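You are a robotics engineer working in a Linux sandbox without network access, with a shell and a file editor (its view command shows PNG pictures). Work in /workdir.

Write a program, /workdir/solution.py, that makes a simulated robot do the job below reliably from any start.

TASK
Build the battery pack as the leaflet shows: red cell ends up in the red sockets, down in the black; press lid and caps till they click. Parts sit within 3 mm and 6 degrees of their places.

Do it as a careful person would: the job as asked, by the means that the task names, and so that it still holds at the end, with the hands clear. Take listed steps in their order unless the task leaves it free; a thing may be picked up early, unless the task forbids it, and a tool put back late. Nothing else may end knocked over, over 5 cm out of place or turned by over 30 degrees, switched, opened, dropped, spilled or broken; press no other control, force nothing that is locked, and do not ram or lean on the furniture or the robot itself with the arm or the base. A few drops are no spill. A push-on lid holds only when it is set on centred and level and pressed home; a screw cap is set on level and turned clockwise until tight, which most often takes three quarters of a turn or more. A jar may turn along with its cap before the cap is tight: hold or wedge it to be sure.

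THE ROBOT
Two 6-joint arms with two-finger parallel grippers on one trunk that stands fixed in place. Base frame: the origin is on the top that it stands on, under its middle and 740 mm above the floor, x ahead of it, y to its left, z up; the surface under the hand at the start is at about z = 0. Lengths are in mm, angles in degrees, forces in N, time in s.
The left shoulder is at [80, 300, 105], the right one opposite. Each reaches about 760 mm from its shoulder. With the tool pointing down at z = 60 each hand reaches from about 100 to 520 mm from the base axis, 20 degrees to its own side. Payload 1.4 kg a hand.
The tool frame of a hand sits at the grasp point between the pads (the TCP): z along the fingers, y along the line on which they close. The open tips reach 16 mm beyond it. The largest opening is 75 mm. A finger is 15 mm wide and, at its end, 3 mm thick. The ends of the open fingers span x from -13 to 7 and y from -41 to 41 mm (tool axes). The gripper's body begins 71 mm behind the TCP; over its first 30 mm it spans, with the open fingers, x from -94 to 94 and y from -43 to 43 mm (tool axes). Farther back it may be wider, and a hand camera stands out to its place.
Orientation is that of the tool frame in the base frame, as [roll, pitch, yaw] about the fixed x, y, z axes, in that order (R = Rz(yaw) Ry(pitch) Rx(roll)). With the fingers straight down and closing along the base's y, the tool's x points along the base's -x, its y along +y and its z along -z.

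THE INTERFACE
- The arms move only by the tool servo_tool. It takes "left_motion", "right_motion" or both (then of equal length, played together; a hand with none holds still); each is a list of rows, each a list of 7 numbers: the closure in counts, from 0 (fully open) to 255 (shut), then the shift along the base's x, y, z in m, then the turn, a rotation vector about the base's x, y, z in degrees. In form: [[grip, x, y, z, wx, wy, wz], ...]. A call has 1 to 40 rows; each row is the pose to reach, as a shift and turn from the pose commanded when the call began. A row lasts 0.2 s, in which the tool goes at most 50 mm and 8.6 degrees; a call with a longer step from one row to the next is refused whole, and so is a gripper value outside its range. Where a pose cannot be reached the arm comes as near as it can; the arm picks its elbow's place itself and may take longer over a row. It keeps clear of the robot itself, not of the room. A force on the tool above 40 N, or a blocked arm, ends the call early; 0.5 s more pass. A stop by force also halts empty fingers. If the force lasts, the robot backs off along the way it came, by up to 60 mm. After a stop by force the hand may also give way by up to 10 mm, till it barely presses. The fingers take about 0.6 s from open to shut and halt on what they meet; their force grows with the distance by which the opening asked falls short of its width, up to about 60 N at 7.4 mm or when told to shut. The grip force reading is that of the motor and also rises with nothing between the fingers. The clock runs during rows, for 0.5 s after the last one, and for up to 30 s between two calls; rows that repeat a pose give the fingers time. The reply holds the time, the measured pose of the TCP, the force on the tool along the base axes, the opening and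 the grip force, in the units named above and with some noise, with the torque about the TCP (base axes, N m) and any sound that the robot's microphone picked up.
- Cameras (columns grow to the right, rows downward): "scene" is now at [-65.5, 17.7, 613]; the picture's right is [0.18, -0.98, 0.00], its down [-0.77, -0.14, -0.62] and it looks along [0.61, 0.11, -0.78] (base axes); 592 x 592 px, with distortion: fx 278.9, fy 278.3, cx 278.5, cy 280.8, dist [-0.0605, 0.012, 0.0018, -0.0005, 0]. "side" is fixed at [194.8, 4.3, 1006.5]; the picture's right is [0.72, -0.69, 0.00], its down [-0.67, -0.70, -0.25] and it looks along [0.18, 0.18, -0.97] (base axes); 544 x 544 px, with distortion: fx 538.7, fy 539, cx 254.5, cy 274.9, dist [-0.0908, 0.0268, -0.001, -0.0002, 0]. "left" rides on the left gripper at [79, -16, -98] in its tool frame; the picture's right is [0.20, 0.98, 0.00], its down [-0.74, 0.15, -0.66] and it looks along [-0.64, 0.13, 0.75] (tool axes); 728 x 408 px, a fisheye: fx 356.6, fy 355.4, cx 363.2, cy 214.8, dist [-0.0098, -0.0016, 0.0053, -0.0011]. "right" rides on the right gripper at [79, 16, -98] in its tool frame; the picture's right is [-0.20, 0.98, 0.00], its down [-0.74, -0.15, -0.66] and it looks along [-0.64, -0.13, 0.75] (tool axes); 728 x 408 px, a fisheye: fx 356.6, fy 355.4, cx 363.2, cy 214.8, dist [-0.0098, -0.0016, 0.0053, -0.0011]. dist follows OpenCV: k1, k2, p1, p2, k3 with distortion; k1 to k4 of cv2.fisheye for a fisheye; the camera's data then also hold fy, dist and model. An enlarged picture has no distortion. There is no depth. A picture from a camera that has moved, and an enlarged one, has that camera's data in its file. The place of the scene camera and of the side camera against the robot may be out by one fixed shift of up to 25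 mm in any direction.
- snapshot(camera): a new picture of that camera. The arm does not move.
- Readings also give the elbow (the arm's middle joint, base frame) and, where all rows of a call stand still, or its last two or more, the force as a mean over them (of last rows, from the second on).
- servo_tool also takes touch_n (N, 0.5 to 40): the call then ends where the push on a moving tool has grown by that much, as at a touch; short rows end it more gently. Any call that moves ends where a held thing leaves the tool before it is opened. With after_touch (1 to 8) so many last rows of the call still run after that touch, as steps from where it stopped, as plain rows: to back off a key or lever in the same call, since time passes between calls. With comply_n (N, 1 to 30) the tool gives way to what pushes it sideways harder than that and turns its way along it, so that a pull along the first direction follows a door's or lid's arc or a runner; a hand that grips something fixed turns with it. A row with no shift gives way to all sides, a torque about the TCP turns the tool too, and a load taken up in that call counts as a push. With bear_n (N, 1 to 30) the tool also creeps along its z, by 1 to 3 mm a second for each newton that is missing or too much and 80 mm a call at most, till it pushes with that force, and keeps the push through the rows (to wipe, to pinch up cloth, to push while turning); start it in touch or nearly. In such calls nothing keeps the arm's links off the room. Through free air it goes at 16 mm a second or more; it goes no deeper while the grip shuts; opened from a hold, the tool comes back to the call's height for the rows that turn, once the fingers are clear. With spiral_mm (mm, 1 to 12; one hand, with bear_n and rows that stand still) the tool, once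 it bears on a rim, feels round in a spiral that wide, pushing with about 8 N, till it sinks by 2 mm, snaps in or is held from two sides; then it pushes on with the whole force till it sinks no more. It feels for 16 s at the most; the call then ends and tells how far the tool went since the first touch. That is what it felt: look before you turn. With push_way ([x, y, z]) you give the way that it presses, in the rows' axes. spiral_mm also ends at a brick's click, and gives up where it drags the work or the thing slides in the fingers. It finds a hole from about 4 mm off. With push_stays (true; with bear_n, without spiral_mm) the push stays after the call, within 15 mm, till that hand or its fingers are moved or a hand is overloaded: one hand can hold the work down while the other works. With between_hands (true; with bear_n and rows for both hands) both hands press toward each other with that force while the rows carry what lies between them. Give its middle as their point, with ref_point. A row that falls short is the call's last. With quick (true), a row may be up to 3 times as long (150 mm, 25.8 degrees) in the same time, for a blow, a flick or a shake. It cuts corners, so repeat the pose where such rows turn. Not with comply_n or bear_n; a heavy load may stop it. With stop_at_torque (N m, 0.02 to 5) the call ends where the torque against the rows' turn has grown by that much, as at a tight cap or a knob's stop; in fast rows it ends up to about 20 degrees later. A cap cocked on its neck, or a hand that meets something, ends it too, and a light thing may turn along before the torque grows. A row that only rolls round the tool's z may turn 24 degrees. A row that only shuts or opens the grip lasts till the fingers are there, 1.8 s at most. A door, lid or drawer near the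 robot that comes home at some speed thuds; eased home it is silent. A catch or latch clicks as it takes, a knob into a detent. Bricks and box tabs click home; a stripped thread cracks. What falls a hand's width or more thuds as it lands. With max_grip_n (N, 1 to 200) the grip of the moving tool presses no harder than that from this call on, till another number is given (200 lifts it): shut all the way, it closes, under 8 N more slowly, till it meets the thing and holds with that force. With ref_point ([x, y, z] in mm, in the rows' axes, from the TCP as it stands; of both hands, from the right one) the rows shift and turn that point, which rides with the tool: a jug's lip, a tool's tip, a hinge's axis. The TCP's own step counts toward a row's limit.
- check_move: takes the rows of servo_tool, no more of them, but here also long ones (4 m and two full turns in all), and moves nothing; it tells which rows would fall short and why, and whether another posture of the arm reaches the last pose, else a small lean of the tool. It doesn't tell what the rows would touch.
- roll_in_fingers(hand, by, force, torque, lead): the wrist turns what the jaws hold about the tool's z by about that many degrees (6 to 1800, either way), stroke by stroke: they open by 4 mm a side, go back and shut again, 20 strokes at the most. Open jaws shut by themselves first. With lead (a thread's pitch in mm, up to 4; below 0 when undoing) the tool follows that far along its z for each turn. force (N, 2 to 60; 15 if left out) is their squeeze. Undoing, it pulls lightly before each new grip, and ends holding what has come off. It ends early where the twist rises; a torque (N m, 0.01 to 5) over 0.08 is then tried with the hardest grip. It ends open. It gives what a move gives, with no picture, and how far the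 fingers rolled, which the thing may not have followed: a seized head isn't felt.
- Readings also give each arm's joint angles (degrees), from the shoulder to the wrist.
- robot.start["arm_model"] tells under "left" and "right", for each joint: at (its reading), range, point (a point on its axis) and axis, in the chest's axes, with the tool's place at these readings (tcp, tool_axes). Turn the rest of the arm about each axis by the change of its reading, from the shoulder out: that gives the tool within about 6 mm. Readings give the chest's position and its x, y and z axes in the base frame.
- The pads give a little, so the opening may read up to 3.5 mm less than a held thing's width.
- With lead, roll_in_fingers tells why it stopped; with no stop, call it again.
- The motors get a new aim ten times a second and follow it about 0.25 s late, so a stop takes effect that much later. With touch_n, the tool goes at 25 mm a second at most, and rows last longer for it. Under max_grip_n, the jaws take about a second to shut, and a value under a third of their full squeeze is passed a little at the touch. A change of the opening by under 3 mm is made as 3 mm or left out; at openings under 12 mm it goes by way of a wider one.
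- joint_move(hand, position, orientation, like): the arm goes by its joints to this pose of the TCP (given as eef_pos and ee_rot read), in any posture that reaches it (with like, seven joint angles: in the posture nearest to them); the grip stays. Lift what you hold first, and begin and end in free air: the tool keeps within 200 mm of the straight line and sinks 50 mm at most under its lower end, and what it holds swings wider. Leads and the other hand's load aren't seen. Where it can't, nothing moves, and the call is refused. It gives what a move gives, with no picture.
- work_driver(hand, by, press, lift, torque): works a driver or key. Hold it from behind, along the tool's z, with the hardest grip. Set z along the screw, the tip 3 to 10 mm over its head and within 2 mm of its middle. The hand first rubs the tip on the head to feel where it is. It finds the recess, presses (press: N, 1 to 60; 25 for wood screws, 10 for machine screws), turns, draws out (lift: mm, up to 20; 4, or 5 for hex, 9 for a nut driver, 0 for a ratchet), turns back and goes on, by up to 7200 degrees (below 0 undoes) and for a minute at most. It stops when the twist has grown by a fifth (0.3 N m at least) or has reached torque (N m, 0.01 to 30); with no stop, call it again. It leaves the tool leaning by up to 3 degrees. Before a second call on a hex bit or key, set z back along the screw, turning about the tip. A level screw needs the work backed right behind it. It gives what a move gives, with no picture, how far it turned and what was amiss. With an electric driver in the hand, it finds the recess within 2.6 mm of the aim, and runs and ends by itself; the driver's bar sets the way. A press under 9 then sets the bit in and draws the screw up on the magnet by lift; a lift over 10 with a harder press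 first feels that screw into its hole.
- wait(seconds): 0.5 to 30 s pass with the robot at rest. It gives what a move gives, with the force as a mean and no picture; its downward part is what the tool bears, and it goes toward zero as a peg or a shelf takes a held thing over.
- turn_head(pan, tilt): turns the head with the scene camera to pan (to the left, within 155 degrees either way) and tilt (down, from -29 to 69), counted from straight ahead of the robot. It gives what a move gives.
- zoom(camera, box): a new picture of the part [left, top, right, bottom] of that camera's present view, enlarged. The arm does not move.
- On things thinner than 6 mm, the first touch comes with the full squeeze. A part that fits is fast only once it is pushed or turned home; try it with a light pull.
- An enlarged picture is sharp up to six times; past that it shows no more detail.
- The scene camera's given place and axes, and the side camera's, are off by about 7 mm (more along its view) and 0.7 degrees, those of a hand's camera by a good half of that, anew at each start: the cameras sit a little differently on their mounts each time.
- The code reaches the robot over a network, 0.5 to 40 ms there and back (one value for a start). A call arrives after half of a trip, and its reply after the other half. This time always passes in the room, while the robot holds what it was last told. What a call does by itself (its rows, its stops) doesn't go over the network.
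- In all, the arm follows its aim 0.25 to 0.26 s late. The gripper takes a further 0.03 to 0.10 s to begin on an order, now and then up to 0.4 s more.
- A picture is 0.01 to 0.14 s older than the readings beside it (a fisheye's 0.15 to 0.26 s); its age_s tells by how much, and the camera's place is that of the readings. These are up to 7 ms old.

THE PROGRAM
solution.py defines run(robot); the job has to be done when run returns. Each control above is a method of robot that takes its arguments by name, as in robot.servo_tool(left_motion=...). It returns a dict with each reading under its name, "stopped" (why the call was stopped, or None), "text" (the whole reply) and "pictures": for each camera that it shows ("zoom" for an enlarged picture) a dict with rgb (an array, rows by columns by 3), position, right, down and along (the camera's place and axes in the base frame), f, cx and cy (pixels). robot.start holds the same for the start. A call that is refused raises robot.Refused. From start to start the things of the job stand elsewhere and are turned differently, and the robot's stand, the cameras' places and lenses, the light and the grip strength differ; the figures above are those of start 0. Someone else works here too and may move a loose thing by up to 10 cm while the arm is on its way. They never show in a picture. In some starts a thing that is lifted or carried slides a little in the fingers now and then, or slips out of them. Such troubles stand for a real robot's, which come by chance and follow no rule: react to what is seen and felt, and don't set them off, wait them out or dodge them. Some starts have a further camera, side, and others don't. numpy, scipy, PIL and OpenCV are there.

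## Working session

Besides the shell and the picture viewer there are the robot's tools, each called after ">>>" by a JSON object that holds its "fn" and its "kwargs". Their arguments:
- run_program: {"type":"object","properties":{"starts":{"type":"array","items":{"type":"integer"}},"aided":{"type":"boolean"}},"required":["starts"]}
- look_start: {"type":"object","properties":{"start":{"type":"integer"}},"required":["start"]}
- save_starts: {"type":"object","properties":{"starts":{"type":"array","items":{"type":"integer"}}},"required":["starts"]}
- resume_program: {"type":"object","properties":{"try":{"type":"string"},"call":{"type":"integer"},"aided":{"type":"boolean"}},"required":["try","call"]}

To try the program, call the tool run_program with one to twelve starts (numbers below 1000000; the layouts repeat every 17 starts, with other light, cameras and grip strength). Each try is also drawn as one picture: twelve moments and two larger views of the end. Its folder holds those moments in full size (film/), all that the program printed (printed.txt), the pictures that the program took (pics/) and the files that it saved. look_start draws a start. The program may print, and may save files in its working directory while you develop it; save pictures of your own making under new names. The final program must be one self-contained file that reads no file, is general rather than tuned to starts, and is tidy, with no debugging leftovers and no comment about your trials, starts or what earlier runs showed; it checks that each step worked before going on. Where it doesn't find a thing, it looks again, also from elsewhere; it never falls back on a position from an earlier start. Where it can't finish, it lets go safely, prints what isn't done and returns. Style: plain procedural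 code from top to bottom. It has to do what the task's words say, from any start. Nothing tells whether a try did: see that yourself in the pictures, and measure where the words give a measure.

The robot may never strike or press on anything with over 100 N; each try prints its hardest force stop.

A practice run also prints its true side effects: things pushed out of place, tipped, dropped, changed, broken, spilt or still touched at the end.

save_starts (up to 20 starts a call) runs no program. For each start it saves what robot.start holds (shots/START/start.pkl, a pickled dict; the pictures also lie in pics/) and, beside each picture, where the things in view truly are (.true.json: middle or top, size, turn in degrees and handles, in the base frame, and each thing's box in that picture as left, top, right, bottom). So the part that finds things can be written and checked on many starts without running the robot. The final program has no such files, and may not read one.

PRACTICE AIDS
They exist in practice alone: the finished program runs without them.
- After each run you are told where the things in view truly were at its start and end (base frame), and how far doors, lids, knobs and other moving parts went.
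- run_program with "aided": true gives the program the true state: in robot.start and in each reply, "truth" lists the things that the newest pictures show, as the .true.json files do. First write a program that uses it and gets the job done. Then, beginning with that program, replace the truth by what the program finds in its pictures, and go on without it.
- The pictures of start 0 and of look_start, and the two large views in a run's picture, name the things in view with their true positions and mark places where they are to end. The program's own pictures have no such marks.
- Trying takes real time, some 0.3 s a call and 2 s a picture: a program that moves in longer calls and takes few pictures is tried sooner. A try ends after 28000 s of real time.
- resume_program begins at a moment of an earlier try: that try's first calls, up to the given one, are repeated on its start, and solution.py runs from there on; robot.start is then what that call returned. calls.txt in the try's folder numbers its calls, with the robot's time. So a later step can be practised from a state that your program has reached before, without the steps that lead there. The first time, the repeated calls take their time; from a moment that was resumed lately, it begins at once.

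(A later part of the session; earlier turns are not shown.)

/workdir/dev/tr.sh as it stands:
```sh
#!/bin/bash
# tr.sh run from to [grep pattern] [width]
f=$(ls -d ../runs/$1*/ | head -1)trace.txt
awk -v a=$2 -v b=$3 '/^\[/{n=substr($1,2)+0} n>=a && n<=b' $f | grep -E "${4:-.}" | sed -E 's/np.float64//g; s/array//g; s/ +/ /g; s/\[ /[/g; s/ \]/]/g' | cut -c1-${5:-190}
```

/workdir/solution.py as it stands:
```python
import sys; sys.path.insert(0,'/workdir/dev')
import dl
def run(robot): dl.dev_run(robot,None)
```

```bash
cd /workdir/dev; cat pB_job.py
```

```text
# ---------------------------------------------------------------- taking up, setting down, pressing and shoving

RISES = ((60, 0), (40, 30), (0, 60), (0, 40), (30, 0), (0, 20))
FEELING = ((0, 0), (0, 0), (1.3, 0), (-1.3, 0), (0, 1.3), (0, -1.3), (1.6, 1.6), (-1.6, -1.6), (1.6, -1.6), (-1.6, 1.6))
CLICKING = ("lid",) + CAPS


def spoken(thing):
    return thing["kind"].replace("_", " ")


def known(*things):
    return all(named(thing["name"]) is thing for thing in things)


def lift_of(thing):
    """How far a thing has to rise to be free of where it stands."""
    low = apply(place_of(thing), SHAPES[thing["kind"]]["points"])[:, 2].min()
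    return 12.0 if low < 2.5 else 30.0 if thing["kind"] == "cell" else 24.0


def workable(hand, T, opening, lift, thing):
    """Whether a planned tool pose still does, now that the places are known better."""
    solids = obstacles(hand, (thing["name"],))
    return np.isfinite(ease(hand, T[None], lift, 0.8) + tightness(hand, T[None], opening, lift, solids, -0.2))[0]


def withdraw(hand):
    """Takes the empty hand back from where it worked."""
    near = tool_of(hand) @ shift(0, 0, -30)
    return glide(hand, near, over(hand, near, jaws_of(hand), ((40, 30),) + RISES), step=20.0)


def approach(hand, thing, tool, opening, lift, short=0.0):
    """Takes the hand, looking again and again, to a tool pose at a thing, or so far short above it.
    Gives that pose as it then stands, or None if the hand did not get there."""
    name, grasp = thing["name"], inv(place_of(thing)) @ tool

    def aim(back):
        return shift(0, 0, short) @ place_of(thing) @ grasp @ shift(0, 0, -back)

    if abs(jaws_of(hand) - opening) > 1.5:
        set_jaws(hand, opening)
    high, sighted = over(hand, aim(30), opening, RISES), bool(thing["seat"] or thing["failures"])
    if not travel(hand, postures(hand, high)[0]):
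        trace("not travelled", name)
        return None
    for back in (None, 30, 16):
        arrived = back is None or (glide(hand, aim(back), step=20.0) and np.linalg.norm(force_on(hand)) < 16)
        sighted |= bool(arrived and look(hand, name)[name])
        if not sighted and known(thing):
            sighted = thing["sure"] = bool(look_from_head(place_of(thing)[:3, 3], 60, name)[name])
        distance, degrees = gap(aim(0), tool) if known(thing) else (np.inf, 0)
        if not (arrived and thing["sure"] and distance < 40 and degrees < 25
                and workable(hand, place_of(thing) @ grasp, opening, lift, thing)):
            trace("not seen or not workable", name, arrived, sighted, distance, degrees, state=True)
            if back:
                glide(hand, high)
            return None
    trace("before touching", name, state=True)
    if settle(hand, aim(16), 0.8) and glide(hand, aim(0), step=5.0, touch_n=20.0):
        return place_of(thing) @ grasp
    withdraw(hand)
    return None


def take_up(move):
    """Grips a thing and lifts it. Tells whether it is in the hand."""
    hand, thing, grasp, lift = move["hand"], move["thing"], move["grasp"], move["start"]["lift"]
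    opening = move["width"] + PICK_PLAY
    thing["T"] = inv(frame_of(thing["on"])) @ move["at"]
    if approach(hand, thing, move["at"] @ grasp, opening, lift) is None:
        return False
    set_jaws(hand, 0)
    if not -4.5 < jaws_of(hand) - move["width"] < 2:
        trace("bad width", jaws_of(hand), move["width"])
        set_jaws(hand, opening)
        withdraw(hand)
        loosen(thing, MOVED)
        return False
    note_grip(hand, thing, move["width"], grasp)
    return glide(hand, shift(0, 0, lift) @ tool_of(hand), step=10.0) and still_held(hand)


def note_grip(hand, thing, width, grasp):
    """The pads centre and square what they grip, and may shift it a little along themselves."""
    hand_over(thing, hand)
    thing.update(seat=None, width=width)
    H = np.eye(len(BELIEF["cov"]))[BELIEF["rows"][thing["name"]]]
    loosen(thing, variances(0.3, 4, 0.3, 5, 0.7, 5))
    axis = thing["T"][:3, :3] @ grasp[:3, 1]
    middle = apply(thing["T"], apply(grasp, [0, 0, PAD_END]))
    H = inv(lever(shift(*middle))) @ lever(shift(*thing["T"][:3, 3])) @ H
    info = np.diag([0, 1 / 0.2 ** 2, 0, 1 / 0.5 ** 2, 0, 1 / 0.5 ** 2])
    correct(H, info, info @ np.r_[0, -middle[1], 0, np.degrees(np.cross(axis, EY))])


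def still_held(hand):
    thing = held_by(hand)
    if thing and jaws_of(hand) < thing["width"] - 6:
        print("The %s slipped out of the %s hand." % (spoken(thing), hand))
        forget(thing)
    return held_by(hand) is not None


def lower(hand, aim, sink):
    """Lowers the held thing from just over its place. Tells whether it got all the way in."""
    up = max(sink - 6.0, -2.0)
    while True:
        arrived = glide(hand, shift(0, 0, up) @ aim, step=4.0, touch_n=22.0)
        left = tool_of(hand)[2, 3] - aim[2, 3]
        trace("lower", round(up, 1), "left", round(left, 1), force_on(hand))
        if not arrived or up < -5 or (up < 0 and left < 1.5) or left - up > (4 if force_on(hand)[2] > 10 else 6):
            return left < (2.5 if sink else 6.0)
        up = -1.5 if left < sink - 4 and up > 0 else up - 4


def line_up(hand, thing, base, height, aim, thorough):
    """Looks at the held thing and at what it goes on, from a height over its place. Tells whether both are where they should be."""
    things = [t for t in (thing, base) if t]
    names = [t["name"] for t in things]
    if height is not None and not (settle(hand, aim(height)) and still_held(hand)):
        return False
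    loosen(thing, variances([0.15] * 3, [0.25] * 3))
    verdicts = look(hand, *names)
    if height is not None and base and known(base) and (thorough or not all(verdicts[name] for name in names)):
        look_from_head(place_of(thing)[:3, 3], 40 + SHAPES[thing["kind"]]["radius"], *names)
    if verdicts[names[0]] is False:
        loosen(thing, SLID)
    return known(*things) and verdicts[names[0]] is not False


def set_down(move):
    """Puts the held thing in its place, lets go and draws back. Tells whether it sits there."""
    hand, goal, thing = move["hand"], move["goal"], move["thing"]
    base, sink, clicks = named(goal.get("base")), goal["sink"], NOW["clicks"]
    local, opening = inv(frame_of(goal.get("base"))) @ move["to"], thing["width"] + goal["play"]

    def aim(up=0.0):
        return shift(0, 0, up) @ frame_of(goal.get("base")) @ local @ inv(thing["T"])

    def ready(height):
        thorough = thing["kind"] not in ("cell", "bridge") or height == sink + 3
        return line_up(hand, thing, base, height, aim, thorough) and workable(hand, aim(), opening, goal["lift"], thing)

    high = over(hand, aim(goal["lift"]), jaws_of(hand), ((0, 40), (0, 25), (25, 10), (0, 12)))
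    if not (travel(hand, postures(hand, high)[0]) and still_held(hand) and ready(None)):
        trace("not ready high", thing["name"], state=True)
        return False
    placed, felt = False, 0
    for x, y in (FEELING if base else FEELING[:2]) if ready(goal["lift"]) else ():
        if not ready(sink + 3) or not settle(hand, shift(x, y, 0) @ aim(sink + 3)):
            break
        trace("before lowering", thing["name"], np.sqrt(np.diag(doubt(thing["name"], goal.get("base"), place_of(thing)))), state=True)
        placed, felt = lower(hand, shift(x, y, 0) @ aim(), sink) and still_held(hand), felt + 1
        if placed or not glide(hand, aim(sink + 3), step=6.0):
            break
        loosen(thing, variances([0.6] * 3, [1.5] * 3))
    if not placed:
        trace("not placed", thing["name"], state=True)
        glide(hand, shift(0, 0, goal["lift"]) @ tool_of(hand), high, step=10.0)
        if felt == len(FEELING) and thing["kind"] in CAPS:  # it goes on nowhere: its closed end must be down
            thing["T"] = thing["T"] @ OVER
        return False
    hand_over(thing, goal.get("base"))
    enlist(thing["name"], variances([0.7] * 3, [1.5] * 3))
    local = local @ inv(move["to"]) @ move["rest"]
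    thing.update(T=local, clicked=NOW["clicks"] > clicks)
    drive(hand, [blend(ARMS[hand]["read"], ARMS[hand]["aim"], 0.25)], still=0)
    set_jaws(hand, opening)
    withdraw(hand)
    return sits(hand, thing, base, local, goal.get("seat"))


def sits(hand, thing, base, local, seat):
    """Checks by eye that a thing that was let go is where it was put, and only then counts its seat as filled."""
    names, middle = [t["name"] for t in (thing, base) if t], place_of(thing)[:3, 3]
    for attempt in range(3 if seat else 1):
        verdict = inspect(thing) if attempt == 2 else (look_from_head(middle, 90, *names) if attempt else look(hand, *names))[names[0]]
        if not known(thing):
            return False
        off = misfit(thing, frame_of(thing["on"]) @ local)
        trace("after release", thing["name"], verdict, round(off, 2), state=True)
        if verdict and off < 0.8:
            break
    if verdict is False:
        forget(thing)
    elif seat and off < 1:
        thing.update(seat=seat, sure=True, T=local if thing["kind"] in CAPS else thing["T"])
    elif seat:
        hand_over(thing, None)
    return thing["seat"] == seat and known(thing)


def press(thing):
    """Presses a seated thing with the shut fingertips, ever harder, till it clicks. Tells whether it did."""
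    hand, tool = plan_press(thing) or (None, None)
    tool = hand and approach(hand, thing, tool, 0.0, 8, 4.0)
    if tool is None:
        return False
    clicks = NOW["clicks"]
    glide(hand, tool, step=2.0)
    for force in (12, 20, 28, 36, 45, 55, 66, 78):
        stopped = drive(hand, [bearing(hand, tool, force)], step=4.0)["stopped"]
        trace("pressing", force, force_on(hand), tool_of(hand)[:3, 3] - tool[:3, 3], NOW["clicks"] - clicks, state=True)
        if stopped or NOW["clicks"] > clicks:
            break
    thing["clicked"] = NOW["clicks"] > clicks
    glide(hand, tool, shift(0, 0, 8) @ tool, step=8.0)
    withdraw(hand)
    look(hand, thing["name"], "holder")
    return thing["clicked"]


def shove(move):
    """Slides a thing over the bench, and looks for it anew. Tells whether the hand made the whole stroke."""
    hand, thing, opening, slide = move["hand"], move["thing"], move["opening"], move["slide"]
    tool = approach(hand, thing, move["tool"], opening, 8, 0.0 if opening else 5.0)
    if tool is None:
        return False
    way = [shift(*share * slide) @ tool for share in np.linspace(0, 1, int(np.linalg.norm(slide) / 12) + 1)]
    if opening:
        set_jaws(hand, 0)
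        done = glide(hand, *[shift(0, 0, 2) @ T for T in way], way[-1], step=10.0)
        set_jaws(hand, opening)
    else:
        for T in way:
            done = not drive(hand, [bearing(hand, T, 9.0)], step=6.0, still=0)["stopped"] and tool_of(hand)[2, 3] > T[2, 3] - 5
            trace("dragging", tool_of(hand)[:3, 3] - T[:3, 3], thing["name"], state=True)
            if not done:
                break
        glide(hand, shift(0, 0, max(T[2, 3] - tool_of(hand)[2, 3], 0) + 8) @ tool_of(hand), step=8.0)
    withdraw(hand)
    forget(thing)
    look(hand)
    trace("after shove", thing["name"], state=True)
    return done


# ---------------------------------------------------------------- the job

def unclicked():
    return [thing for thing in THINGS + ASIDE if thing["seat"] and thing["kind"] in CLICKING and not thing["clicked"]]


def in_hand():
    return next((thing for thing in THINGS if thing["on"] in HANDS), None)


def start_at(thing):
    return station(thing["kind"], place_of(thing), lift_of(thing), PICK_PLAY, 2.0 * thing["failures"], thing=thing)


def plan_aside(thing):
    """The move that sets a thing down on a free spot of the bench."""
    for fine in (False, True):
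        spots = [stop for stop in stopovers(thing, fine) if "base" not in stop]
        move = spots and plan(thing["kind"], [start_at(thing)], spots, fine=fine)
        if move:
            return move
    return None


def best_move(things, seats):
    """The best move toward setting one of these things, all of one kind, in one of the places, the far ones first."""
    holder, held, kind = place_of(named("holder")), in_hand(), things[0]["kind"]
    starts = [start_at(thing) for thing in things]
    foot = FOOT[held["on"] if held else min(HANDS, key=lambda hand: np.linalg.norm(FOOT[hand] - holder[:3, 3]))]
    away = np.array([np.linalg.norm((holder @ seat["T"])[:3, 3] - foot) for seat in seats])
    goals = [station(kind, holder @ seat["T"], seat["sink"] + 8, DROP_PLAY, cost, seat=seat["name"], sink=seat["sink"], base="holder")
             for seat, cost in zip(seats, np.minimum((away.max() - away) / 15, 3))]
    move = plan(kind, starts, goals) or plan(kind, starts, goals, fine=True)
    for fine in (False, True):
        if move is None or move["cost"] > (25 if fine else 14):
            move = cheapest([move] + [plan(kind, [start], goals, stopovers(start["thing"], fine), fine) for start in starts])
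    if held:
        return move or plan_aside(held)
    stuck = [move["thing"]] * (move["thing"]["failures"] > 2) if move else [thing for thing in things if not plan_aside(thing)]
    return cheapest(plan_shove(thing) for thing in stuck if lift_of(thing) < 20) or move


def next_move(seats):
    held, kinds = in_hand(), [seat["kind"] for seat in seats]
    if held and (held["failures"] > 2 or held["kind"] not in kinds):
        return plan_aside(held)
    loose = [held] if held else [t for t in THINGS if t["kind"] in kinds and not t["seat"]]
    for kind in dict.fromkeys(t["kind"] for t in sorted(loose, key=lambda t: (t["failures"] > 4, kinds.index(t["kind"])))):
        move = best_move([t for t in loose if t["kind"] == kind], [seat for seat in seats if seat["kind"] == kind])
        if move:
            return move
    return None


def carry_out(move):
    thing = move["thing"]
    trace("MOVE", move["hand"], thing["name"], thing["on"], place_of(thing)[:3, 3], *(("slide", move["slide"], "tilt", round(angle(-EZ, move["tool"][:3, 2]))) if "slide" in move else ("->", move["goal"].get("seat") or move["goal"].get("base"), move["to"][:3, 3], "tilt", round(angle(-EZ, (move["at"] @ move["grasp"])[:3, 2])), round(angle(-EZ, (move["to"] @ move["grasp"])[:3, 2])), "grasp", move["grasp"][:3, 3])))
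    worked = shove(move) if "slide" in move else set_down(move) if thing["on"] in HANDS else take_up(move)
    if not worked and in_hand():
        drive(move["hand"], [], still=4)
        still_held(move["hand"])
    thing["failures"] = 0 if worked else thing["failures"] + 1


def search():
    scan_round()
    peek_round()


def work():
    """Goes on step by step till all is done, or till nothing has come of many tries."""
    tries, missed, done = 0, sum(map(lacking, KIT)), 0
    while (open_seats() or unclicked()) and tries < 24:
        trace("state", keep=True)
        doubtful = [thing for thing in THINGS if not thing["sure"]]
        if doubtful and not in_hand():
            make_sure(doubtful[0])
        elif sum(map(lacking, KIT)) > missed and not in_hand() or not named("holder"):
            search()
            missed, tries = sum(map(lacking, KIT)), tries + 2
        elif unclicked():
            thing = unclicked()[0]
            trace("MOVE press", thing["name"])
            thing["failures"] = 0 if press(thing) else thing["failures"] + 1
            if thing["failures"] > 2 and known(thing):
                thing.update(seat=None, failures=0)
        else:
            move = next_move(open_seats())
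            if move:
                carry_out(move)
            else:
                search()
                tries += 6
        missed, filled = min(missed, sum(map(lacking, KIT))), sum(bool(t["seat"]) + t["clicked"] for t in THINGS + ASIDE)
        tries, done = 0 if filled > done else tries + 1, max(done, filled)


def finish():
    """Lets go of what is still held, takes the hands away and tells how things stand."""
    for _ in range(2):
        move = in_hand() and plan_aside(in_hand())
        if move:
            set_down(move)
    if in_hand():
        hand = in_hand()["on"]
        glide(hand, shift(0, 0, -tool_of(hand)[2, 3]) @ tool_of(hand), step=5.0, touch_n=14.0)
        forget(in_hand())
        set_jaws(hand, 75)
        withdraw(hand)
    for hand in HANDS:
        park(hand)
    filled = [thing["seat"] for thing in THINGS + ASIDE]
    undone = [seat["name"] for step in SEATS for seat in step if seat["name"] not in filled]
    undone += ["click of the " + spoken(thing) for thing in unclicked()]
    print("Not done: " + "; ".join(undone) + "." if undone else "The pack is built.")


def run(robot):
    ROBOT.update(robot=robot, head=robot.start["head pan, tilt"])
    begin(robot.start)
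    fold_arms()
    find_in(picture("scene"), ["leaflet"], 0.25)
    spread_arms()
    scan_round()
    get_bearings()
    peek_round()
    work()
    finish()
```

```bash
cd /workdir/dev; python build.py /tmp/built.py; cp /tmp/built.py /workdir/solution_built_v1.py; ./tr.sh 025_start74 470 625 'MOVE|not |after|lower|forget|slip|survey|peeked|stop' 210
```

```text
unused untwist
unused yaw_of
unused joints_of
unused doubt
unused in plan {'rounds'}
2396 lines; over 130: 17
[471] before lowering bridge 3 [0.23 0.23 0.23 0.21 0.23 0.19]
[472] lower 3.0 left 2.8 [0.4 0.9 0.2]
[473] lower -1.5 left 0.1 [0.5 -0.5 3.5]
[477] after release bridge 3 True 0.15
[477] MOVE right board None [366.34 -102.62 6.96] -> stand [584.94 125.81 5.46] tilt 25 65 grasp [-12.56 0. 52.23]
[488] MOVE right board right [365.99 -101.91 17.2] -> stand [584.96 126.17 5.46] tilt 25 65 grasp [-12.28 0. 52.04]
[503] not placed board
[505] MOVE right board right [585.34 127.36 32.49] -> None [238. -105. 7.] tilt 63 27 grasp [-12.55 0.23 52.21]
[507] drive right rows 59 off [70.99 -14.07 -39.81] [235.33 154.93 -17.6] F [-2.5 -1.9 5.3] w 43.3 stopped in row 25 (right hand): the force on the tool passed its limit at 42 N (the readings are from after the
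[507] not ready high board
[508] MOVE right board right [471.38 22.88 15.33] -> None [238. -105. 7.] tilt 70 27 grasp [-12.55 0.23 52.21]
[524] before lowering board [0.7 2.36 2.22 0.39 0.4 0.5]
[525] lower -2.0 left -0.3 [-0.6 1. 9.4]
[529] after release board True 0.07
[529] MOVE left board None [238.04 -105.02 7.17] -> stand [584.45 126.28 5.46] tilt 35 55 grasp [-11.69 0. 53.74]
[547] MOVE left board left [238.33 -105.83 17.72] -> stand [584.83 126.18 5.46] tilt 34 55 grasp [-11.87 -0. 56.27]
[566] before lowering board [0.38 0.29 0.29 0.2 0.3 0.3]
[567] lower 8.0 left 9.8 [0.5 -0.2 1.7]
[568] lower -1.5 left -0.4 [0.2 -0.2 0.8]
[572] after release board None 0.0
[572] MOVE left board stand [584.66 126.3 5.47] -> board at (108, 0) [475.82 35.86 7.03] tilt 30 30 grasp [-8.5 0. 56.66]
[587] MOVE left board left [584.12 126.82 26.5] -> board at (108, 0) [475.82 35.88 7.03] tilt 35 30 grasp [-8.17 0. 56.72]
[595] forget lid [391.29 -65.75 -0.21]
[605] before lowering board [0.52 0.28 0.51 0.23 0.3 0.36]
[606] lower 12.0 left 12.6 [-1.8 2.7 -1.9]
[607] lower -1.5 left -0.5 [0.4 -0.3 0.7]
[611] after release board None 0.0
[612] after release board None 0.0
[615] forget holder [368.31 26.11 0.09]
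```

```bash
cd /workdir/dev; cat pA_watch.py
```

```text
# ---------------------------------------------------------------- taking pictures and keeping track of things

MOVED, SLID = variances(8, 8, 0, 0, 0, 8), variances([2.5] * 3, [4] * 3)
BENCH = np.array([4.9, 0.06, 0.24, 0.6, 0.12, 0.14])
WHITES = dict(scene=[], left=[], right=[])
MEMORY = {}
NEAR_VIEW, FAR_VIEW = np.array([0.0, -5, 95, 80, 0, 0]), np.array([0.0, 25, 62, 75, 0, 0])


def bench_colour(pic):
    """The commonest colour where a picture should show the bench top."""
    C, (h, w) = eye_of(pic), pic["rgb"].shape[:2]
    px = np.mgrid[8:w:14, 8:h:14].reshape(2, -1).T
    px = px[in_picture(pic, px)]
    d = rays(pic, px) @ C[:3, :3].T
    depth, paint = cast(whole_scene(), C[:3, 3], d)[:2]
    ground = C[:3, 3] + d * depth[:, None]
    c = tints(cv2.blur(pic["rgb"], (3, 3))[px[:, 1], px[:, 0]])
    weight = (paint == PAINT["table"]) * (np.linalg.norm(ground[:, :2] - [330, 0], axis=1) < 600) * (1 + 9 * BARE[bench_cells(ground)])
    weight = (weight + 0.02) * (np.exp(-0.5 * np.sum(((c - BENCH[:3]) / BENCH[3:]) ** 2, 1)) + 1e-9)
    close = np.exp(-0.5 * np.sum(((c[:, None] - c[::3]) / [0.12, 0.025, 0.035]) ** 2, -1)) * weight[:, None]
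    best = close[:, close.sum(0).argmax()]
    return best @ c / best.sum()


def picture(camera, box=None):
    if box is None:
        pic = call("snapshot", camera=camera)["pictures"][camera]
    else:
        pic = call("zoom", camera=camera, box=[int(v) for v in box])["pictures"]["zoom"]
    pic = dict(pic, camera=camera, step=4 if camera in HANDS else 2 if box is None else 3)
    if camera in HANDS:
        note_pose(camera, camera_pose(pic) @ inv(ARMS[camera]["mount"]))
    if box is None:
        WHITES[camera].append(bench_colour(pic))
        MEMORY[camera] = dict(pic)
    develop(pic, np.median(WHITES[camera], 0))
    trace("picture", camera, box, pic["white"], pic=pic)
    return pic


def forget(thing):
    """Drops a thing from what is believed. What sits on the holder is kept aside till that is found again."""
    trace("forget", thing["name"], place_of(thing)[:3, 3])
    ASIDE.extend(t for t in THINGS if t["on"] == thing["name"] and t["seat"])
    THINGS[:] = [t for t in THINGS if t is not thing and t["on"] != thing["name"]]


def check_ends(pic, thing, T):
    """Weighs which end of a lying cap is the open one, by its outline and by the dark of its bore, and turns it if need be."""
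    scene, C, number, snug = whole_scene(), eye_of(pic), number_of(thing), []
    eye = apply(inv(T), C[:3, 3])
    for R in (UP, OVER):
        scene[number] = (SHAPES[thing["kind"]], T @ R)
        seen = fit(pic, C, scene, [number], T @ R, variances([1.5] * 3, 4, 4, 0), search=False)
        outline = seen and seen["edges"]["outside"] == PAINT["table"]
        if seen is None or outline.sum() < 15 or np.linalg.norm(eye) > pic["f"] / 1.2:
            return
        snug.append(np.mean((seen["found"] * np.exp(-(seen["left"] / 0.5) ** 2))[outline]))
    thing["sense"] = 0.7 * thing["sense"] + snug[0] - snug[1]
    if abs(unit(eye)[2]) > 0.4:
        rim, bore = (np.median(sample(pic["colours"], project(pic, apply(inv(C) @ T, at_height(circle(0, 0, r), 11 * np.sign(eye[2])))))[:, 0])
                     for r in (6.2, 2))
        thing["sense"] -= np.sign(eye[2]) * np.clip(rim - bore - 0.15, -0.1, 0.1)
    trace("  capsense", thing["name"], round(snug[0] - snug[1], 2), round(thing["sense"], 2))
    if thing["sense"] < 0:
        thing.update(T=thing["T"] @ OVER, sense=-thing["sense"])


def check_slots(pic, lid):
    """The lid's slots are all alike and may have been matched one off: tries it a slot farther either way."""
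    poses, shares = [lid["T"] @ shift(x, 0, 0) for x in (0, -8, 8)], [0.03, 0, 0]
    for i, T in enumerate(poses):
        lid["T"] = T
        seen = examine(pic, lid)
        shares[i] += seen["share"] if seen and abs(seen["twist"][0]) < 2 else 0
    trace("  slots", np.round(shares, 2))
    lid["T"] = poses[np.argmax(shares)]


def sight(pic, thing):
    """Corrects the belief by a thing in a picture. True if it is there, False if it isn't, None if the picture can't tell."""
    seen = examine(pic, thing)
    if seen is None or seen["count"] < 15:
        return None
    spread = seen["spread"]
    if (seen["share"] < 0.55 or seen["surprise"] > 20) and not (thing["seat"] and not thing["failures"]):
        before = BELIEF["cov"].copy()
        loosen(thing, MOVED if thing["on"] is None else SLID)
        again = examine(pic, thing)
        trace("  again", thing["name"], round(seen["share"], 2), round(seen["surprise"]), again and (round(again["share"], 2), again["twist"]))
        if again and again["share"] > max(0.5, seen["share"] + (0.15 if seen["surprise"] <= 20 else -0.05)):
            seen = again
        else:
            BELIEF["cov"] = before
    trace("  sight", thing["name"], "share %.2f count %d surprise %.0f spread %.1f" % (seen["share"], seen["count"], seen["surprise"], spread), seen["twist"])
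    if seen["share"] < 0.4:
        return False if spread < 8 and absent(pic, thing) else None
    absorb(seen)
    thing["sure"] |= bool(seen["share"] > 0.7 and seen["count"] > 25)
    if thing["kind"] in CAPS and thing["on"] is None and abs(seen["T"][2, 2]) < 0.5:
        check_ends(pic, thing, seen["T"])
    if thing["kind"] == "lid" and not thing["seat"]:
        check_slots(pic, thing)
    return True


def review(pic, wanted=(), most=6):
    """Fits the wanted things and the largest others that a picture shows. What is plainly gone from the bench is forgotten,
    and what seems gone from its seat is put in doubt."""
    view, ranked = inv(eye_of(pic)), []
    for thing in THINGS:
        P = apply(view @ place_of(thing), SKINS[thing["kind"]]["points"][:40])
        shown = (P[:, 2] > 0) & in_picture(pic, project(pic, P))
        size = np.mean(shown * SHAPES[thing["kind"]]["radius"] * pic["f"] / np.linalg.norm(P, axis=1))
        if thing["name"] in wanted or (size > 14 and shown.mean() > 0.25 and thing["kind"] != "leaflet"
                                       and not (thing["seat"] and thing["kind"] == "cell")):
            ranked.append((size, thing))
    verdicts = {}
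    for _, thing in sorted(ranked, key=lambda entry: -entry[0]):
        if thing["name"] in wanted or not thing["sure"] or sum(v is not None for v in verdicts.values()) < most:
            verdicts[thing["name"]] = sight(pic, thing)
    for name, verdict in list(verdicts.items())[:-1]:
        if verdict is False or (verdict is None and name in wanted):
            verdicts[name] = sight(pic, named(name))
    for thing in [named(name) for name, verdict in verdicts.items() if verdict is False]:
        thing["sure"] = thing["on"] in HANDS
        if thing["on"] is None:
            forget(thing)
    return verdicts


def absent(pic, thing):
    """Whether the picture shows, where the thing's colours should be, those of what is behind it."""
    scene, C, number = whole_scene(), eye_of(pic), number_of(thing)
    P = apply(place_of(thing), SKINS[thing["kind"]]["points"])
    px, d = project(pic, apply(inv(C), P)), unit(P - C[:3, 3])
    _, paint, body, _ = cast(scene, C[:3, 3], d)
    k = (body == number) & (paint != PAINT["any"]) & in_picture(pic, px)
    if k.mean() < 0.3:
        return False
    colours, behind = sample(pic["colours"], px[k]), cast(scene[:number] + scene[number + 1:], C[:3, 3], d[k])[1]
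    own, other = (np.mean(likeness(colours, paints) > 0.1) for paints in (paint[k], behind))
    trace("  absent?", thing["name"], round(own, 2), round(other, 2))
    return own < 0.4 and other > own + 0.2


def look(hand, *names):
    """Takes a picture with a hand's camera. Tells what it shows of the named things."""
    pic = picture(hand)
    fingers = examine(pic, hand)
    trace("  fingers", fingers and ("share %.2f count %d surprise %.0f" % (fingers["share"], fingers["count"], fingers["surprise"]), fingers["twist"]))
    if fingers and fingers["share"] > 0.4 and jaws_of(hand) > 3 and not held_by(hand):
        absorb(fingers)
    verdicts = review(pic, names)
    find_in(pic, list(KIT)[1:])
    find_in(pic, list(KIT)[1:], 0.45, 0.5)
    trace("looked", view=pic)
    return verdicts


def look_from_head(point, radius, *names):
    """Takes an enlarged picture of what is round a point with the head's camera."""
    for turned in (False, True):
        wide = MEMORY.get("scene") or picture("scene")
        P = apply(inv(eye_of(wide)), point)
        px, half = project(wide, P), np.clip(1.15 * radius * wide["f"] / np.linalg.norm(P), 50, 130)
        if turned or (P[2] > 0 and in_picture(wide, px, half)):
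            break
        way = point - eye_of(wide)[:3, 3]
        turn_head(np.degrees(np.arctan2(point[1], point[0] + 100)), np.clip(90 - angle(way, -EZ), 30, 68))
    px = np.clip(px, half, np.array(wide["rgb"].shape[1::-1]) - half)
    pic = picture("scene", np.r_[px - half, px + half])
    verdicts = review(pic, names, 4)
    trace("looked", view=pic)
    return verdicts


def inspect(thing):
    """Takes a hand's camera to where it has a free view of a thing. Tells what that shows of it, or else the head's camera."""
    name, verdict = thing["name"], None
    hand, posture = plan_look(thing) or (None, None)
    if hand and travel(hand, posture):
        verdict = look(hand, name)[name]
    if verdict is None and named(name) is thing:
        verdict = look_from_head(place_of(thing)[:3, 3], 60, name)[name]
    trace("inspected", name, hand, verdict, state=True)
    return verdict


def make_sure(thing):
    """Settles a doubt about a thing: it is kept if it is seen, or if it is seated and nothing speaks against it."""
    verdict = inspect(thing)
    thing["sure"] = bool(verdict or (verdict is None and thing["seat"]))
    if not thing["sure"]:
        GHOSTS.append((thing["kind"], thing["T"][:3, 3]))
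        forget(thing)


def turn_head(pan, tilt):
    if np.abs(np.subtract(NOW["head pan, tilt"], (pan, tilt))).max() > 2:
        call("turn_head", pan=float(np.clip(pan, -150, 150)), tilt=float(tilt))
        MEMORY.pop("scene", None)


def zoom_boxes(pic, votes):
    """Parts of a wide picture that together show all on the bench that may be a lacking thing."""
    paints = [PAINT[MAIN_PAINT[kind]] for kind in list(KIT)[1:] if lacking(kind) > 0]
    odd = (votes["votes"][..., paints].max(-1, initial=0) > 0.3).ravel()
    ground = on_level(pic, eye_of(pic), votes["px"], 10)
    odd &= within_work(ground) & (bench_room(ground) > 0)
    px, distance = votes["px"][odd], np.linalg.norm(ground[odd] - eye_of(pic)[:3, 3], axis=1)
    boxes, size = [], np.array(pic["rgb"].shape[1::-1])
    while len(px) > 1 and len(boxes) < 14:
        half = np.clip(150 * pic["f"] / distance, 50, 75)
        near = np.abs(px[::3, None] - px).max(-1) < 0.65 * half[::3, None]
        best = near.sum(1).argmax()
        if near[best].sum() < 2:
            break
        h = half[::3][best]
        middle = np.clip((px[near[best]].min(0) + px[near[best]].max(0)) / 2, h, size - h)
        boxes.append(np.r_[middle - h, middle + h])
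        px, distance = px[~near[best]], distance[~near[best]]
    return boxes


def scan():
    """Looks over what the head now faces: first the whole, then enlarged parts."""
    wide = picture("scene")
    review(wide, most=30)
    find_in(wide, ["leaflet"], 0.25)
    note_bare(votes_of(wide))
    find_in(wide, ["holder", "rack", "lid", "stand"])
    near = []
    for box in zoom_boxes(wide, votes_of(wide)):
        if any(lacking(kind) for kind in list(KIT)[1:]):
            near.append(picture("scene", box))
            review(near[-1], most=30)
            find_in(near[-1], list(KIT)[1:])
    for pic in near:
        find_in(pic, list(KIT)[1:], 0.25, 0.5)
        trace("looked", view=pic)
    trace("looked", view=wide)


def peek(hand, posture, swings):
    """Looks with a hand's camera from high over the bench, at the first of the swings at which there is room."""
    for swing in swings:
        q = posture + [swing, 0, 0, 0, 0, 0]
        if clearance(hand, q[None], loaded_balls(hand, 75), obstacles(hand))[0][0] > 45 and travel(hand, q):
            return look(hand)


def get_bearings():
    """Each hand looks at the work from two sides, which shows where that hand truly is."""
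    for hand in HANDS:
        way = np.mean([thing["T"][:3, 3] for thing in THINGS if thing["on"] is None], 0) - FOOT[hand]
        for posture, aside in ((NEAR_VIEW, -12), (FAR_VIEW + [0, 0, 0, 0, 12, 30], 12)):
            peek(hand, posture, np.degrees(np.arctan2(way[1], way[0])) + aside + np.array([0, 15, -15, 30, -30, 45, -45]))


def all_found():
    return not any(lacking(kind) for kind in KIT)


def scan_round():
    """Looks for all that is lacking with the head, also to both sides."""
    for hand in HANDS:
        park(hand)
    pan, tilt = ROBOT["head"]
    for turned in (0, 45, -45):
        if not turned or not all_found():
            turn_head(pan + turned, tilt)
            scan()
    trace("survey", {kind: lacking(kind) for kind in KIT if lacking(kind)}, state=True)


def peek_round():
    """Looks for all that is lacking with the hands, all round each arm's foot."""
    for posture in (NEAR_VIEW, FAR_VIEW):
        for hand in sorted(HANDS, key=lambda hand: np.linalg.norm(np.mean([t["T"][:3, 3] for t in THINGS], 0) - FOOT[hand])):
            for swing in (75, 40, 5, -30, -65):
                if not all_found():
                    peek(hand, posture, -SIGN[hand] * swing + np.array([0, 10, -10]))
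    trace("peeked", {kind: lacking(kind) for kind in KIT if lacking(kind)}, state=True)
```

```bash
cd /workdir/dev; cat p9_move.py; ./tr.sh 025_start74 488 510 '.' 200 | grep -vE "picture|looked|  fingers" | head -70
```

```text
# ---------------------------------------------------------------- moving the arms

ROBOT = {}
FOLDED = np.array([0.0, -20.0, 78.0, 75.0, 0.0, 0.0])
GRIP_FORCE = 30.0
GIVE = np.array([0.14, 0.14, 0.14, 3.0, 3.0, 3.0])  # degrees for each N m


def call(control, **arguments):
    reply = getattr(ROBOT["robot"], control)(**arguments)
    if "left_eef_pos" in reply:
        NOW.update(reply)
        NOW["clicks"] += any(sound in str(reply.get("heard")) for sound in ("snap", "click"))
        for hand in HANDS:
            note_pose(hand, pose_of(hand, reply))
    return reply


def counts(opening):
    return float(np.clip(255 * (1 - opening / 75), 0, 255))


def posture_of(hand):
    return backward(hand, ARMS[hand]["read"])[0]


def drive(hand, reads, step=35.0, still=2, **options):
    """Sends a hand through poses, given as they will read. Gives the reply of the last call."""
    arm = ARMS[hand]
    way = [arm["aim"]]
    for T in reads:
        distance, degrees = gap(way[-1], T)
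        n = int(max(distance / step, degrees / 6.5)) + 1
        way += [blend(way[-1], T, (i + 1) / n) for i in range(n)]
    way += [way[-1]] * still
    for first in range(0, len(way) - 1, 25):
        A, part, before = way[first], way[first + 1:first + 26], arm["read"]
        rows = [[arm["grip"], *map(float, np.r_[(T[:3, 3] - A[:3, 3]) / 1000, rotvec(T[:3, :3] @ A[:3, :3].T)])] for T in part]
        reply = call("servo_tool", **{hand + "_motion": rows}, **options)
        passed = [before] + [T for T in part if not reply["stopped"] and min(gap(T, E)[0] for E in (A, part[-1])) > 3] + [arm["read"]]
        for turned in np.diff(backward(hand, np.array(passed))[0], axis=0):
            arm["lash"] = np.clip(arm["lash"] + np.where(np.abs(turned) > 0.04, turned / 0.15, 0), -1, 1)
        if reply["stopped"]:
            break
    arm["aim"] = arm["read"] if reply["stopped"] else way[-1]
    trace("drive", hand, "rows", len(way) - 1, "off", untwist(arm["read"] @ inv(way[-1]))[3:], arm["read"][:3, 3] - way[-1][:3, 3], "F", force_on(hand), "w", NOW[hand + "_grip_width"], options or "", reply["stopped"] or "", reply.get("heard", ""))
    return reply


def trim(hand):
    """In free air: takes most of what the tool falls short of its aim as lasting, so that the next move makes up for it."""
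    arm = ARMS[hand]
    arm["aim"] = blend(arm["aim"], arm["read"], np.clip(gap(arm["aim"], arm["read"])[0] / 3, 0.5, 0.9))


def force_on(hand):
    return np.array(NOW[hand + "_ft_force"], float)


def glide(hand, *poses, **options):
    """Moves the tool straight through true poses. Tells whether it got to the last without a stop."""
    return not drive(hand, [reading_for(hand, T) for T in poses], **options)["stopped"]


def settle(hand, T, within=0.5):
    """Brings the tool to a true pose and makes up for where it falls short. Tells whether it met nothing."""
    for _ in range(4):
        distance, degrees = gap(tool_of(hand), T)
        if distance < within and degrees < within:
            break
        trim(hand)
        if not glide(hand, T, step=15.0) or np.linalg.norm(force_on(hand)) > 16:
            return False
    return True


def bearing(hand, T, force):
    """The aim at which the soft joints make the fingertips, held up at the true pose T, bear straight down with a force."""
    read = reading_for(hand, T)
    q = backward(hand, read)[0]
    J, push = joint_axes(hand, q)[0], -force * EZ
    torque = (np.degrees(J[:3]).T @ push + J[3:].T @ np.cross(apply(read, [0, 0, 16]), push)) / 1000
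    return forward(hand, q + GIVE * torque)


def set_jaws(hand, opening):
    """Opens the jaws so far, or with 0 shuts them on what is between them."""
    ARMS[hand]["grip"] = counts(opening)
    drive(hand, [], still=5 if opening else 8, max_grip_n=GRIP_FORCE)


def jaws_of(hand):
    return max(NOW[hand + "_grip_width"], 0.0)


def swing_to(hand, way):
    """Moves an arm through postures."""
    length = resampled(way, 2)[1]
    return not drive(hand, forward(hand, resampled(way, int(length / 2.2) + 3)[0][1:]))["stopped"]


def travel(hand, posture):
    """Takes an arm to a posture by a clear way; the other arm is parked first."""
    other = HANDS[1 - HANDS.index(hand)]
    if not ARMS[other]["parked"] and not park(other):
        return False
    ARMS[hand]["parked"] = False
    way = route(hand, posture, jaws_of(hand))
    return way is not None and swing_to(hand, way)


def park(hand):
    if not ARMS[hand]["parked"]:
        way = route(hand, ARMS[hand]["park"], jaws_of(hand))
        ARMS[hand]["parked"] = way is not None and swing_to(hand, way)
    return ARMS[hand]["parked"]


def fold_arms():
    """Draws both hands up and back, out of the head's view."""
    for hand in HANDS:
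        here = posture_of(hand)
        ARMS[hand]["park"] = FOLDED + here * [1, 0, 0, 0, 0, 0]
        ARMS[hand]["parked"] = swing_to(hand, np.array([here, ARMS[hand]["park"]]))


def spread_arms():
    """Parks each arm swung outward, as far as there is room for it."""
    for hand in HANDS:
        here = posture_of(hand)
        for swing in (50, 35, 20):
            goal = FOLDED + [-SIGN[hand] * swing, 0, 0, 0, 0, 0]
            if clearance(hand, np.linspace(here, goal, 12), hand_balls(hand, 75), obstacles(hand))[0].min() > 50:
                ARMS[hand].update(park=goal, parked=swing_to(hand, np.array([here, goal])))
                break


def over(hand, T, opening, rises):
    """The first pose, back along the tool and up from T, that is in reach and has a clear straight way down to T."""
    balls, solids = loaded_balls(hand, opening), obstacles(hand)
    best, most = T, -np.inf
    for back, up in rises:
        high = shift(0, 0, up) @ T @ shift(0, 0, -back)
        Q, room = postures(hand, np.array([blend(T, high, t) for t in (0.25, 0.5, 0.75, 1)]))
        clear = np.min(clearance(hand, Q, balls, solids, 20.0)[0] - [0, 3, 7, 12])
        if room.min() > 1 and clear > most + 1:
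            best, most = high, min(clear, 1)
    return best
[488] drive right rows 4 off [0.04 -0.07 -0.04] [-0.59 0.23 -1.48] F [-0.8 -0.1 -1.9] w 43.1 
[488] plan board rounds 7 moves 2 cost 16.3 [0.0, 5.2, 3.0, 3.1]
[488] MOVE right board right [365.99 -101.91 17.2] -> stand [584.96 126.17 5.46] tilt 25 65 grasp [-12.28 0. 52.04]
[488] route right attempts 9 faults 0 ends [5.94 19.]
[490] drive right rows 45 off [0.1 0.48 0.07] [-1.27 -0.81 -0.82] F [-2.6 -3.4 -0.1] w 43.1 
[491] fingers ('share 0.60 count 68 surprise 0', ([0.09, -0.03, -0.05, 0.03, -0.03, 0.02]))
[491] sight board share 0.56 count 391 surprise 13 spread 1.0 [1.84 0.06 0.34 0.42 -1.77 0.82]
[491] sight stand share 0.60 count 165 surprise 4 spread 1.6 [-0.58 -1.08 -0.1 0.14 -0.24 -0.08]
[491] sight red_cap share 0.88 count 37 surprise 5 spread 3.3 [0.74 0.14 1.98 -0.2 -0.53 0.]
[491] capsense red_cap -0.02 0.66
[492] drive right rows 3 off [-0.21 -0.26 0.33] [-0.33 -0.28 0.66] F [-0.3 -0.3 1.2] w 43.1 
[493] drive right rows 3 off [0.14 -0.07 -0.05] [0.64 0.47 -0.49] F [-3.3 -4.6 -0.3] w 43.1 
[494] drive right rows 3 off [0.2 -0.19 0.07] [0.41 0.8 -0.19] F [-1.2 -1.9 0.1] w 43.1 
[495] drive right rows 3 off [-0.15 0.17 0.03] [-0.33 -0.88 -2.73] F [0.6 0.5 -0.8] w 43.1 
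[496] fingers ('share 0.61 count 68 surprise 0', ([0.09, -0.03, -0.06, 0.02, -0.03, 0.02]))
[496] again board 0.51 6 ((0.53), ([1.25, -0.1 , -0.09, -0.37, -3.94, -0.19]))
[496] sight board share 0.51 count 382 surprise 6 spread 0.9 [1.31 -0.12 0.04 -0.07 -1.15 0.35]
[496] again stand 0.5 2 ((0.51), ([0.14, 0.25, 0.24, 0.02, -0.28, 0.32]))
[496] sight stand share 0.50 count 132 surprise 2 spread 0.9 [0.16 0.21 0.23 -0. -0.26 0.09]
[496] sight red_cap share 0.83 count 36 surprise 2 spread 3.2 [0.73 1.1 2.52 -0.02 -0.58 0.]
[496] capsense red_cap 0.01 0.58
[497] again holder 0.51 3 ((0.52), ([-0.57, -0.66, 0.28, 0.02, 0.01, 0.36]))
[497] sight holder share 0.51 count 93 surprise 3 spread 0.8 [-0.62 -0.16 0.33 0.06 0.06 0.06]
[497] sight bridge share 0.93 count 70 surprise 2 spread 2.8 [0.34 -0.27 -0.45 -0.07 0.25 0.08]
[497] again stand 0.43 0 ((0.42), ([-0.34, 0.18, 0.29, -0. , 0.03, 0.18]))
[497] sight stand share 0.43 count 48 surprise 0 spread 3.3 [-0.18 -0.02 0.16 -0.07 0.02 0.06]
[497] sight bridge 4 share 0.73 count 99 surprise 3 spread 3.0 [0.68 -0.27 -0.7 -0.07 0.49 0.18]
[498] drive right rows 3 off [0.29 -0.38 0.03] [0.2 0.98 3.32] F [-4.2 -5.1 -0.9] w 43.1 
[499] drive right rows 3 off [-0.09 0.08 0.04] [0.36 0.1 0.22] F [-1. -1.4 0.4] w 43.1 
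[500] drive right rows 3 off [-0.1 0.06 0.08] [-0.17 0.62 0.25] F [-1.2 -1.1 0.2] w 43.1 
[501] drive right rows 3 off [-0.19 0.17 0.] [-0.07 -0.48 -1.15] F [-2.6 -2.3 -1.2] w 43.1 
[502] fingers ('share 0.60 count 70 surprise 0', ([0.09, -0.02, -0.07, 0.02, -0.04, 0.03]))
[502] sight stand share 0.56 count 128 surprise 4 spread 0.8 [0.39 -0.52 -0.32 -0.1 -0.29 0.02]
[502] again board 0.49 3 ((0.5), ([0.9 , -0.08, -0.12, -0.31, -3.12, -0.34]))
[502] sight board share 0.49 count 377 surprise 3 spread 0.8 [0.97 -0.11 -0.03 -0.08 -0.91 0.14]
[502] sight red_cap share 0.86 count 37 surprise 4 spread 3.2 [0.75 0.77 2.56 -0.31 -0.46 -0.]
[502] capsense red_cap 0.04 0.55
[503] again holder 0.49 3 ((0.49), ([-0.76, -0.52, 0.33, 0.04, -0.01, 0.28]))
[503] sight holder share 0.49 count 90 surprise 3 spread 0.8 [-0.59 -0.14 0.2 0.06 0.05 0.06]
[503] sight bridge share 0.91 count 71 surprise 1 spread 2.8 [0.19 -0.2 -0.32 -0.09 0.26 0.05]
[503] again stand 0.51 0 ((0.4), ([0.23, 0.29, -0.04, -0. , -0. , 0.05]))
[503] sight stand share 0.51 count 17 surprise 0 spread 3.3 [0.97 0.28 -0.81 -0.06 -0.01 0.03]
[503] sight bridge 4 share 0.73 count 89 surprise 2 spread 3.0 [0.52 -0.2 -0.54 -0.12 0.4 0.16]
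[503] not placed board
 TRUTH board err [2. -2.8 -0.4] true [570.0, 133.0, 49.0] tilt 2
[504] drive right rows 6 off [-0.61 1.68 -0.74] [-0.25 1.69 -6.67] F [0.8 1.7 -1.] w 43.1 
[505] drive right rows 4 off [-0.66 1.78 -0.73] [-0.25 1.59 -7.37] F [0.8 0.4 0.8] w 43.1 
[505] plan board rounds 48 moves 3 cost 23.4 [0.0, 1.8, 1.9, 3.7, 3.0, 3.1]
[505] MOVE right board right [585.34 127.36 32.49] -> None [238. -105. 7.] tilt 63 27 grasp [-12.55 0.23 52.21]
[505] route right attempts 9 faults 0 ends [11.4 23.]
[507] drive right rows 59 off [70.99 -14.07 -39.81] [235.33 154.93 -17.6] F [-2.5 -1.9 5.3] w 43.3 stopped in row 25 (right hand): the force on the tool passed its limit at 42 N (the readings are from
[507] not ready high board
 TRUTH cell 7 err [-34.2 -3.1 -0.5] true [340.0, -134.0, 40.0] tilt 0 | cell 8 err [-34.2 -3.2 -0.3] true [408.0, -128.0, 40.0] tilt 0 | cell 6 err [-34.4 -3.3 -0.2] true [374.0, -131.0, 40.0] tilt 0 
[508] drive right rows 4 off [0. 0. 0.1] [-0.1 0.2 0.] F [-2.5 -0.7 2.6] w 43.3 
[508] plan board rounds 48 moves 3 cost 23.4 [0.0, 1.8, 1.9, 3.7, 3.0, 3.1]
[508] MOVE right board right [471.38 22.88 15.33] -> None [238. -105. 7.] tilt 70 27 grasp [-12.55 0.23 52.21]
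[508] route right attempts 18 faults 0 ends [-45.77 23.]
[510] drive right rows 46 off [-3.59 0.4 -1.34] [-4.35 -3.38 -15.03] F [1.6 -0.1 1.2] w 43.3 
```

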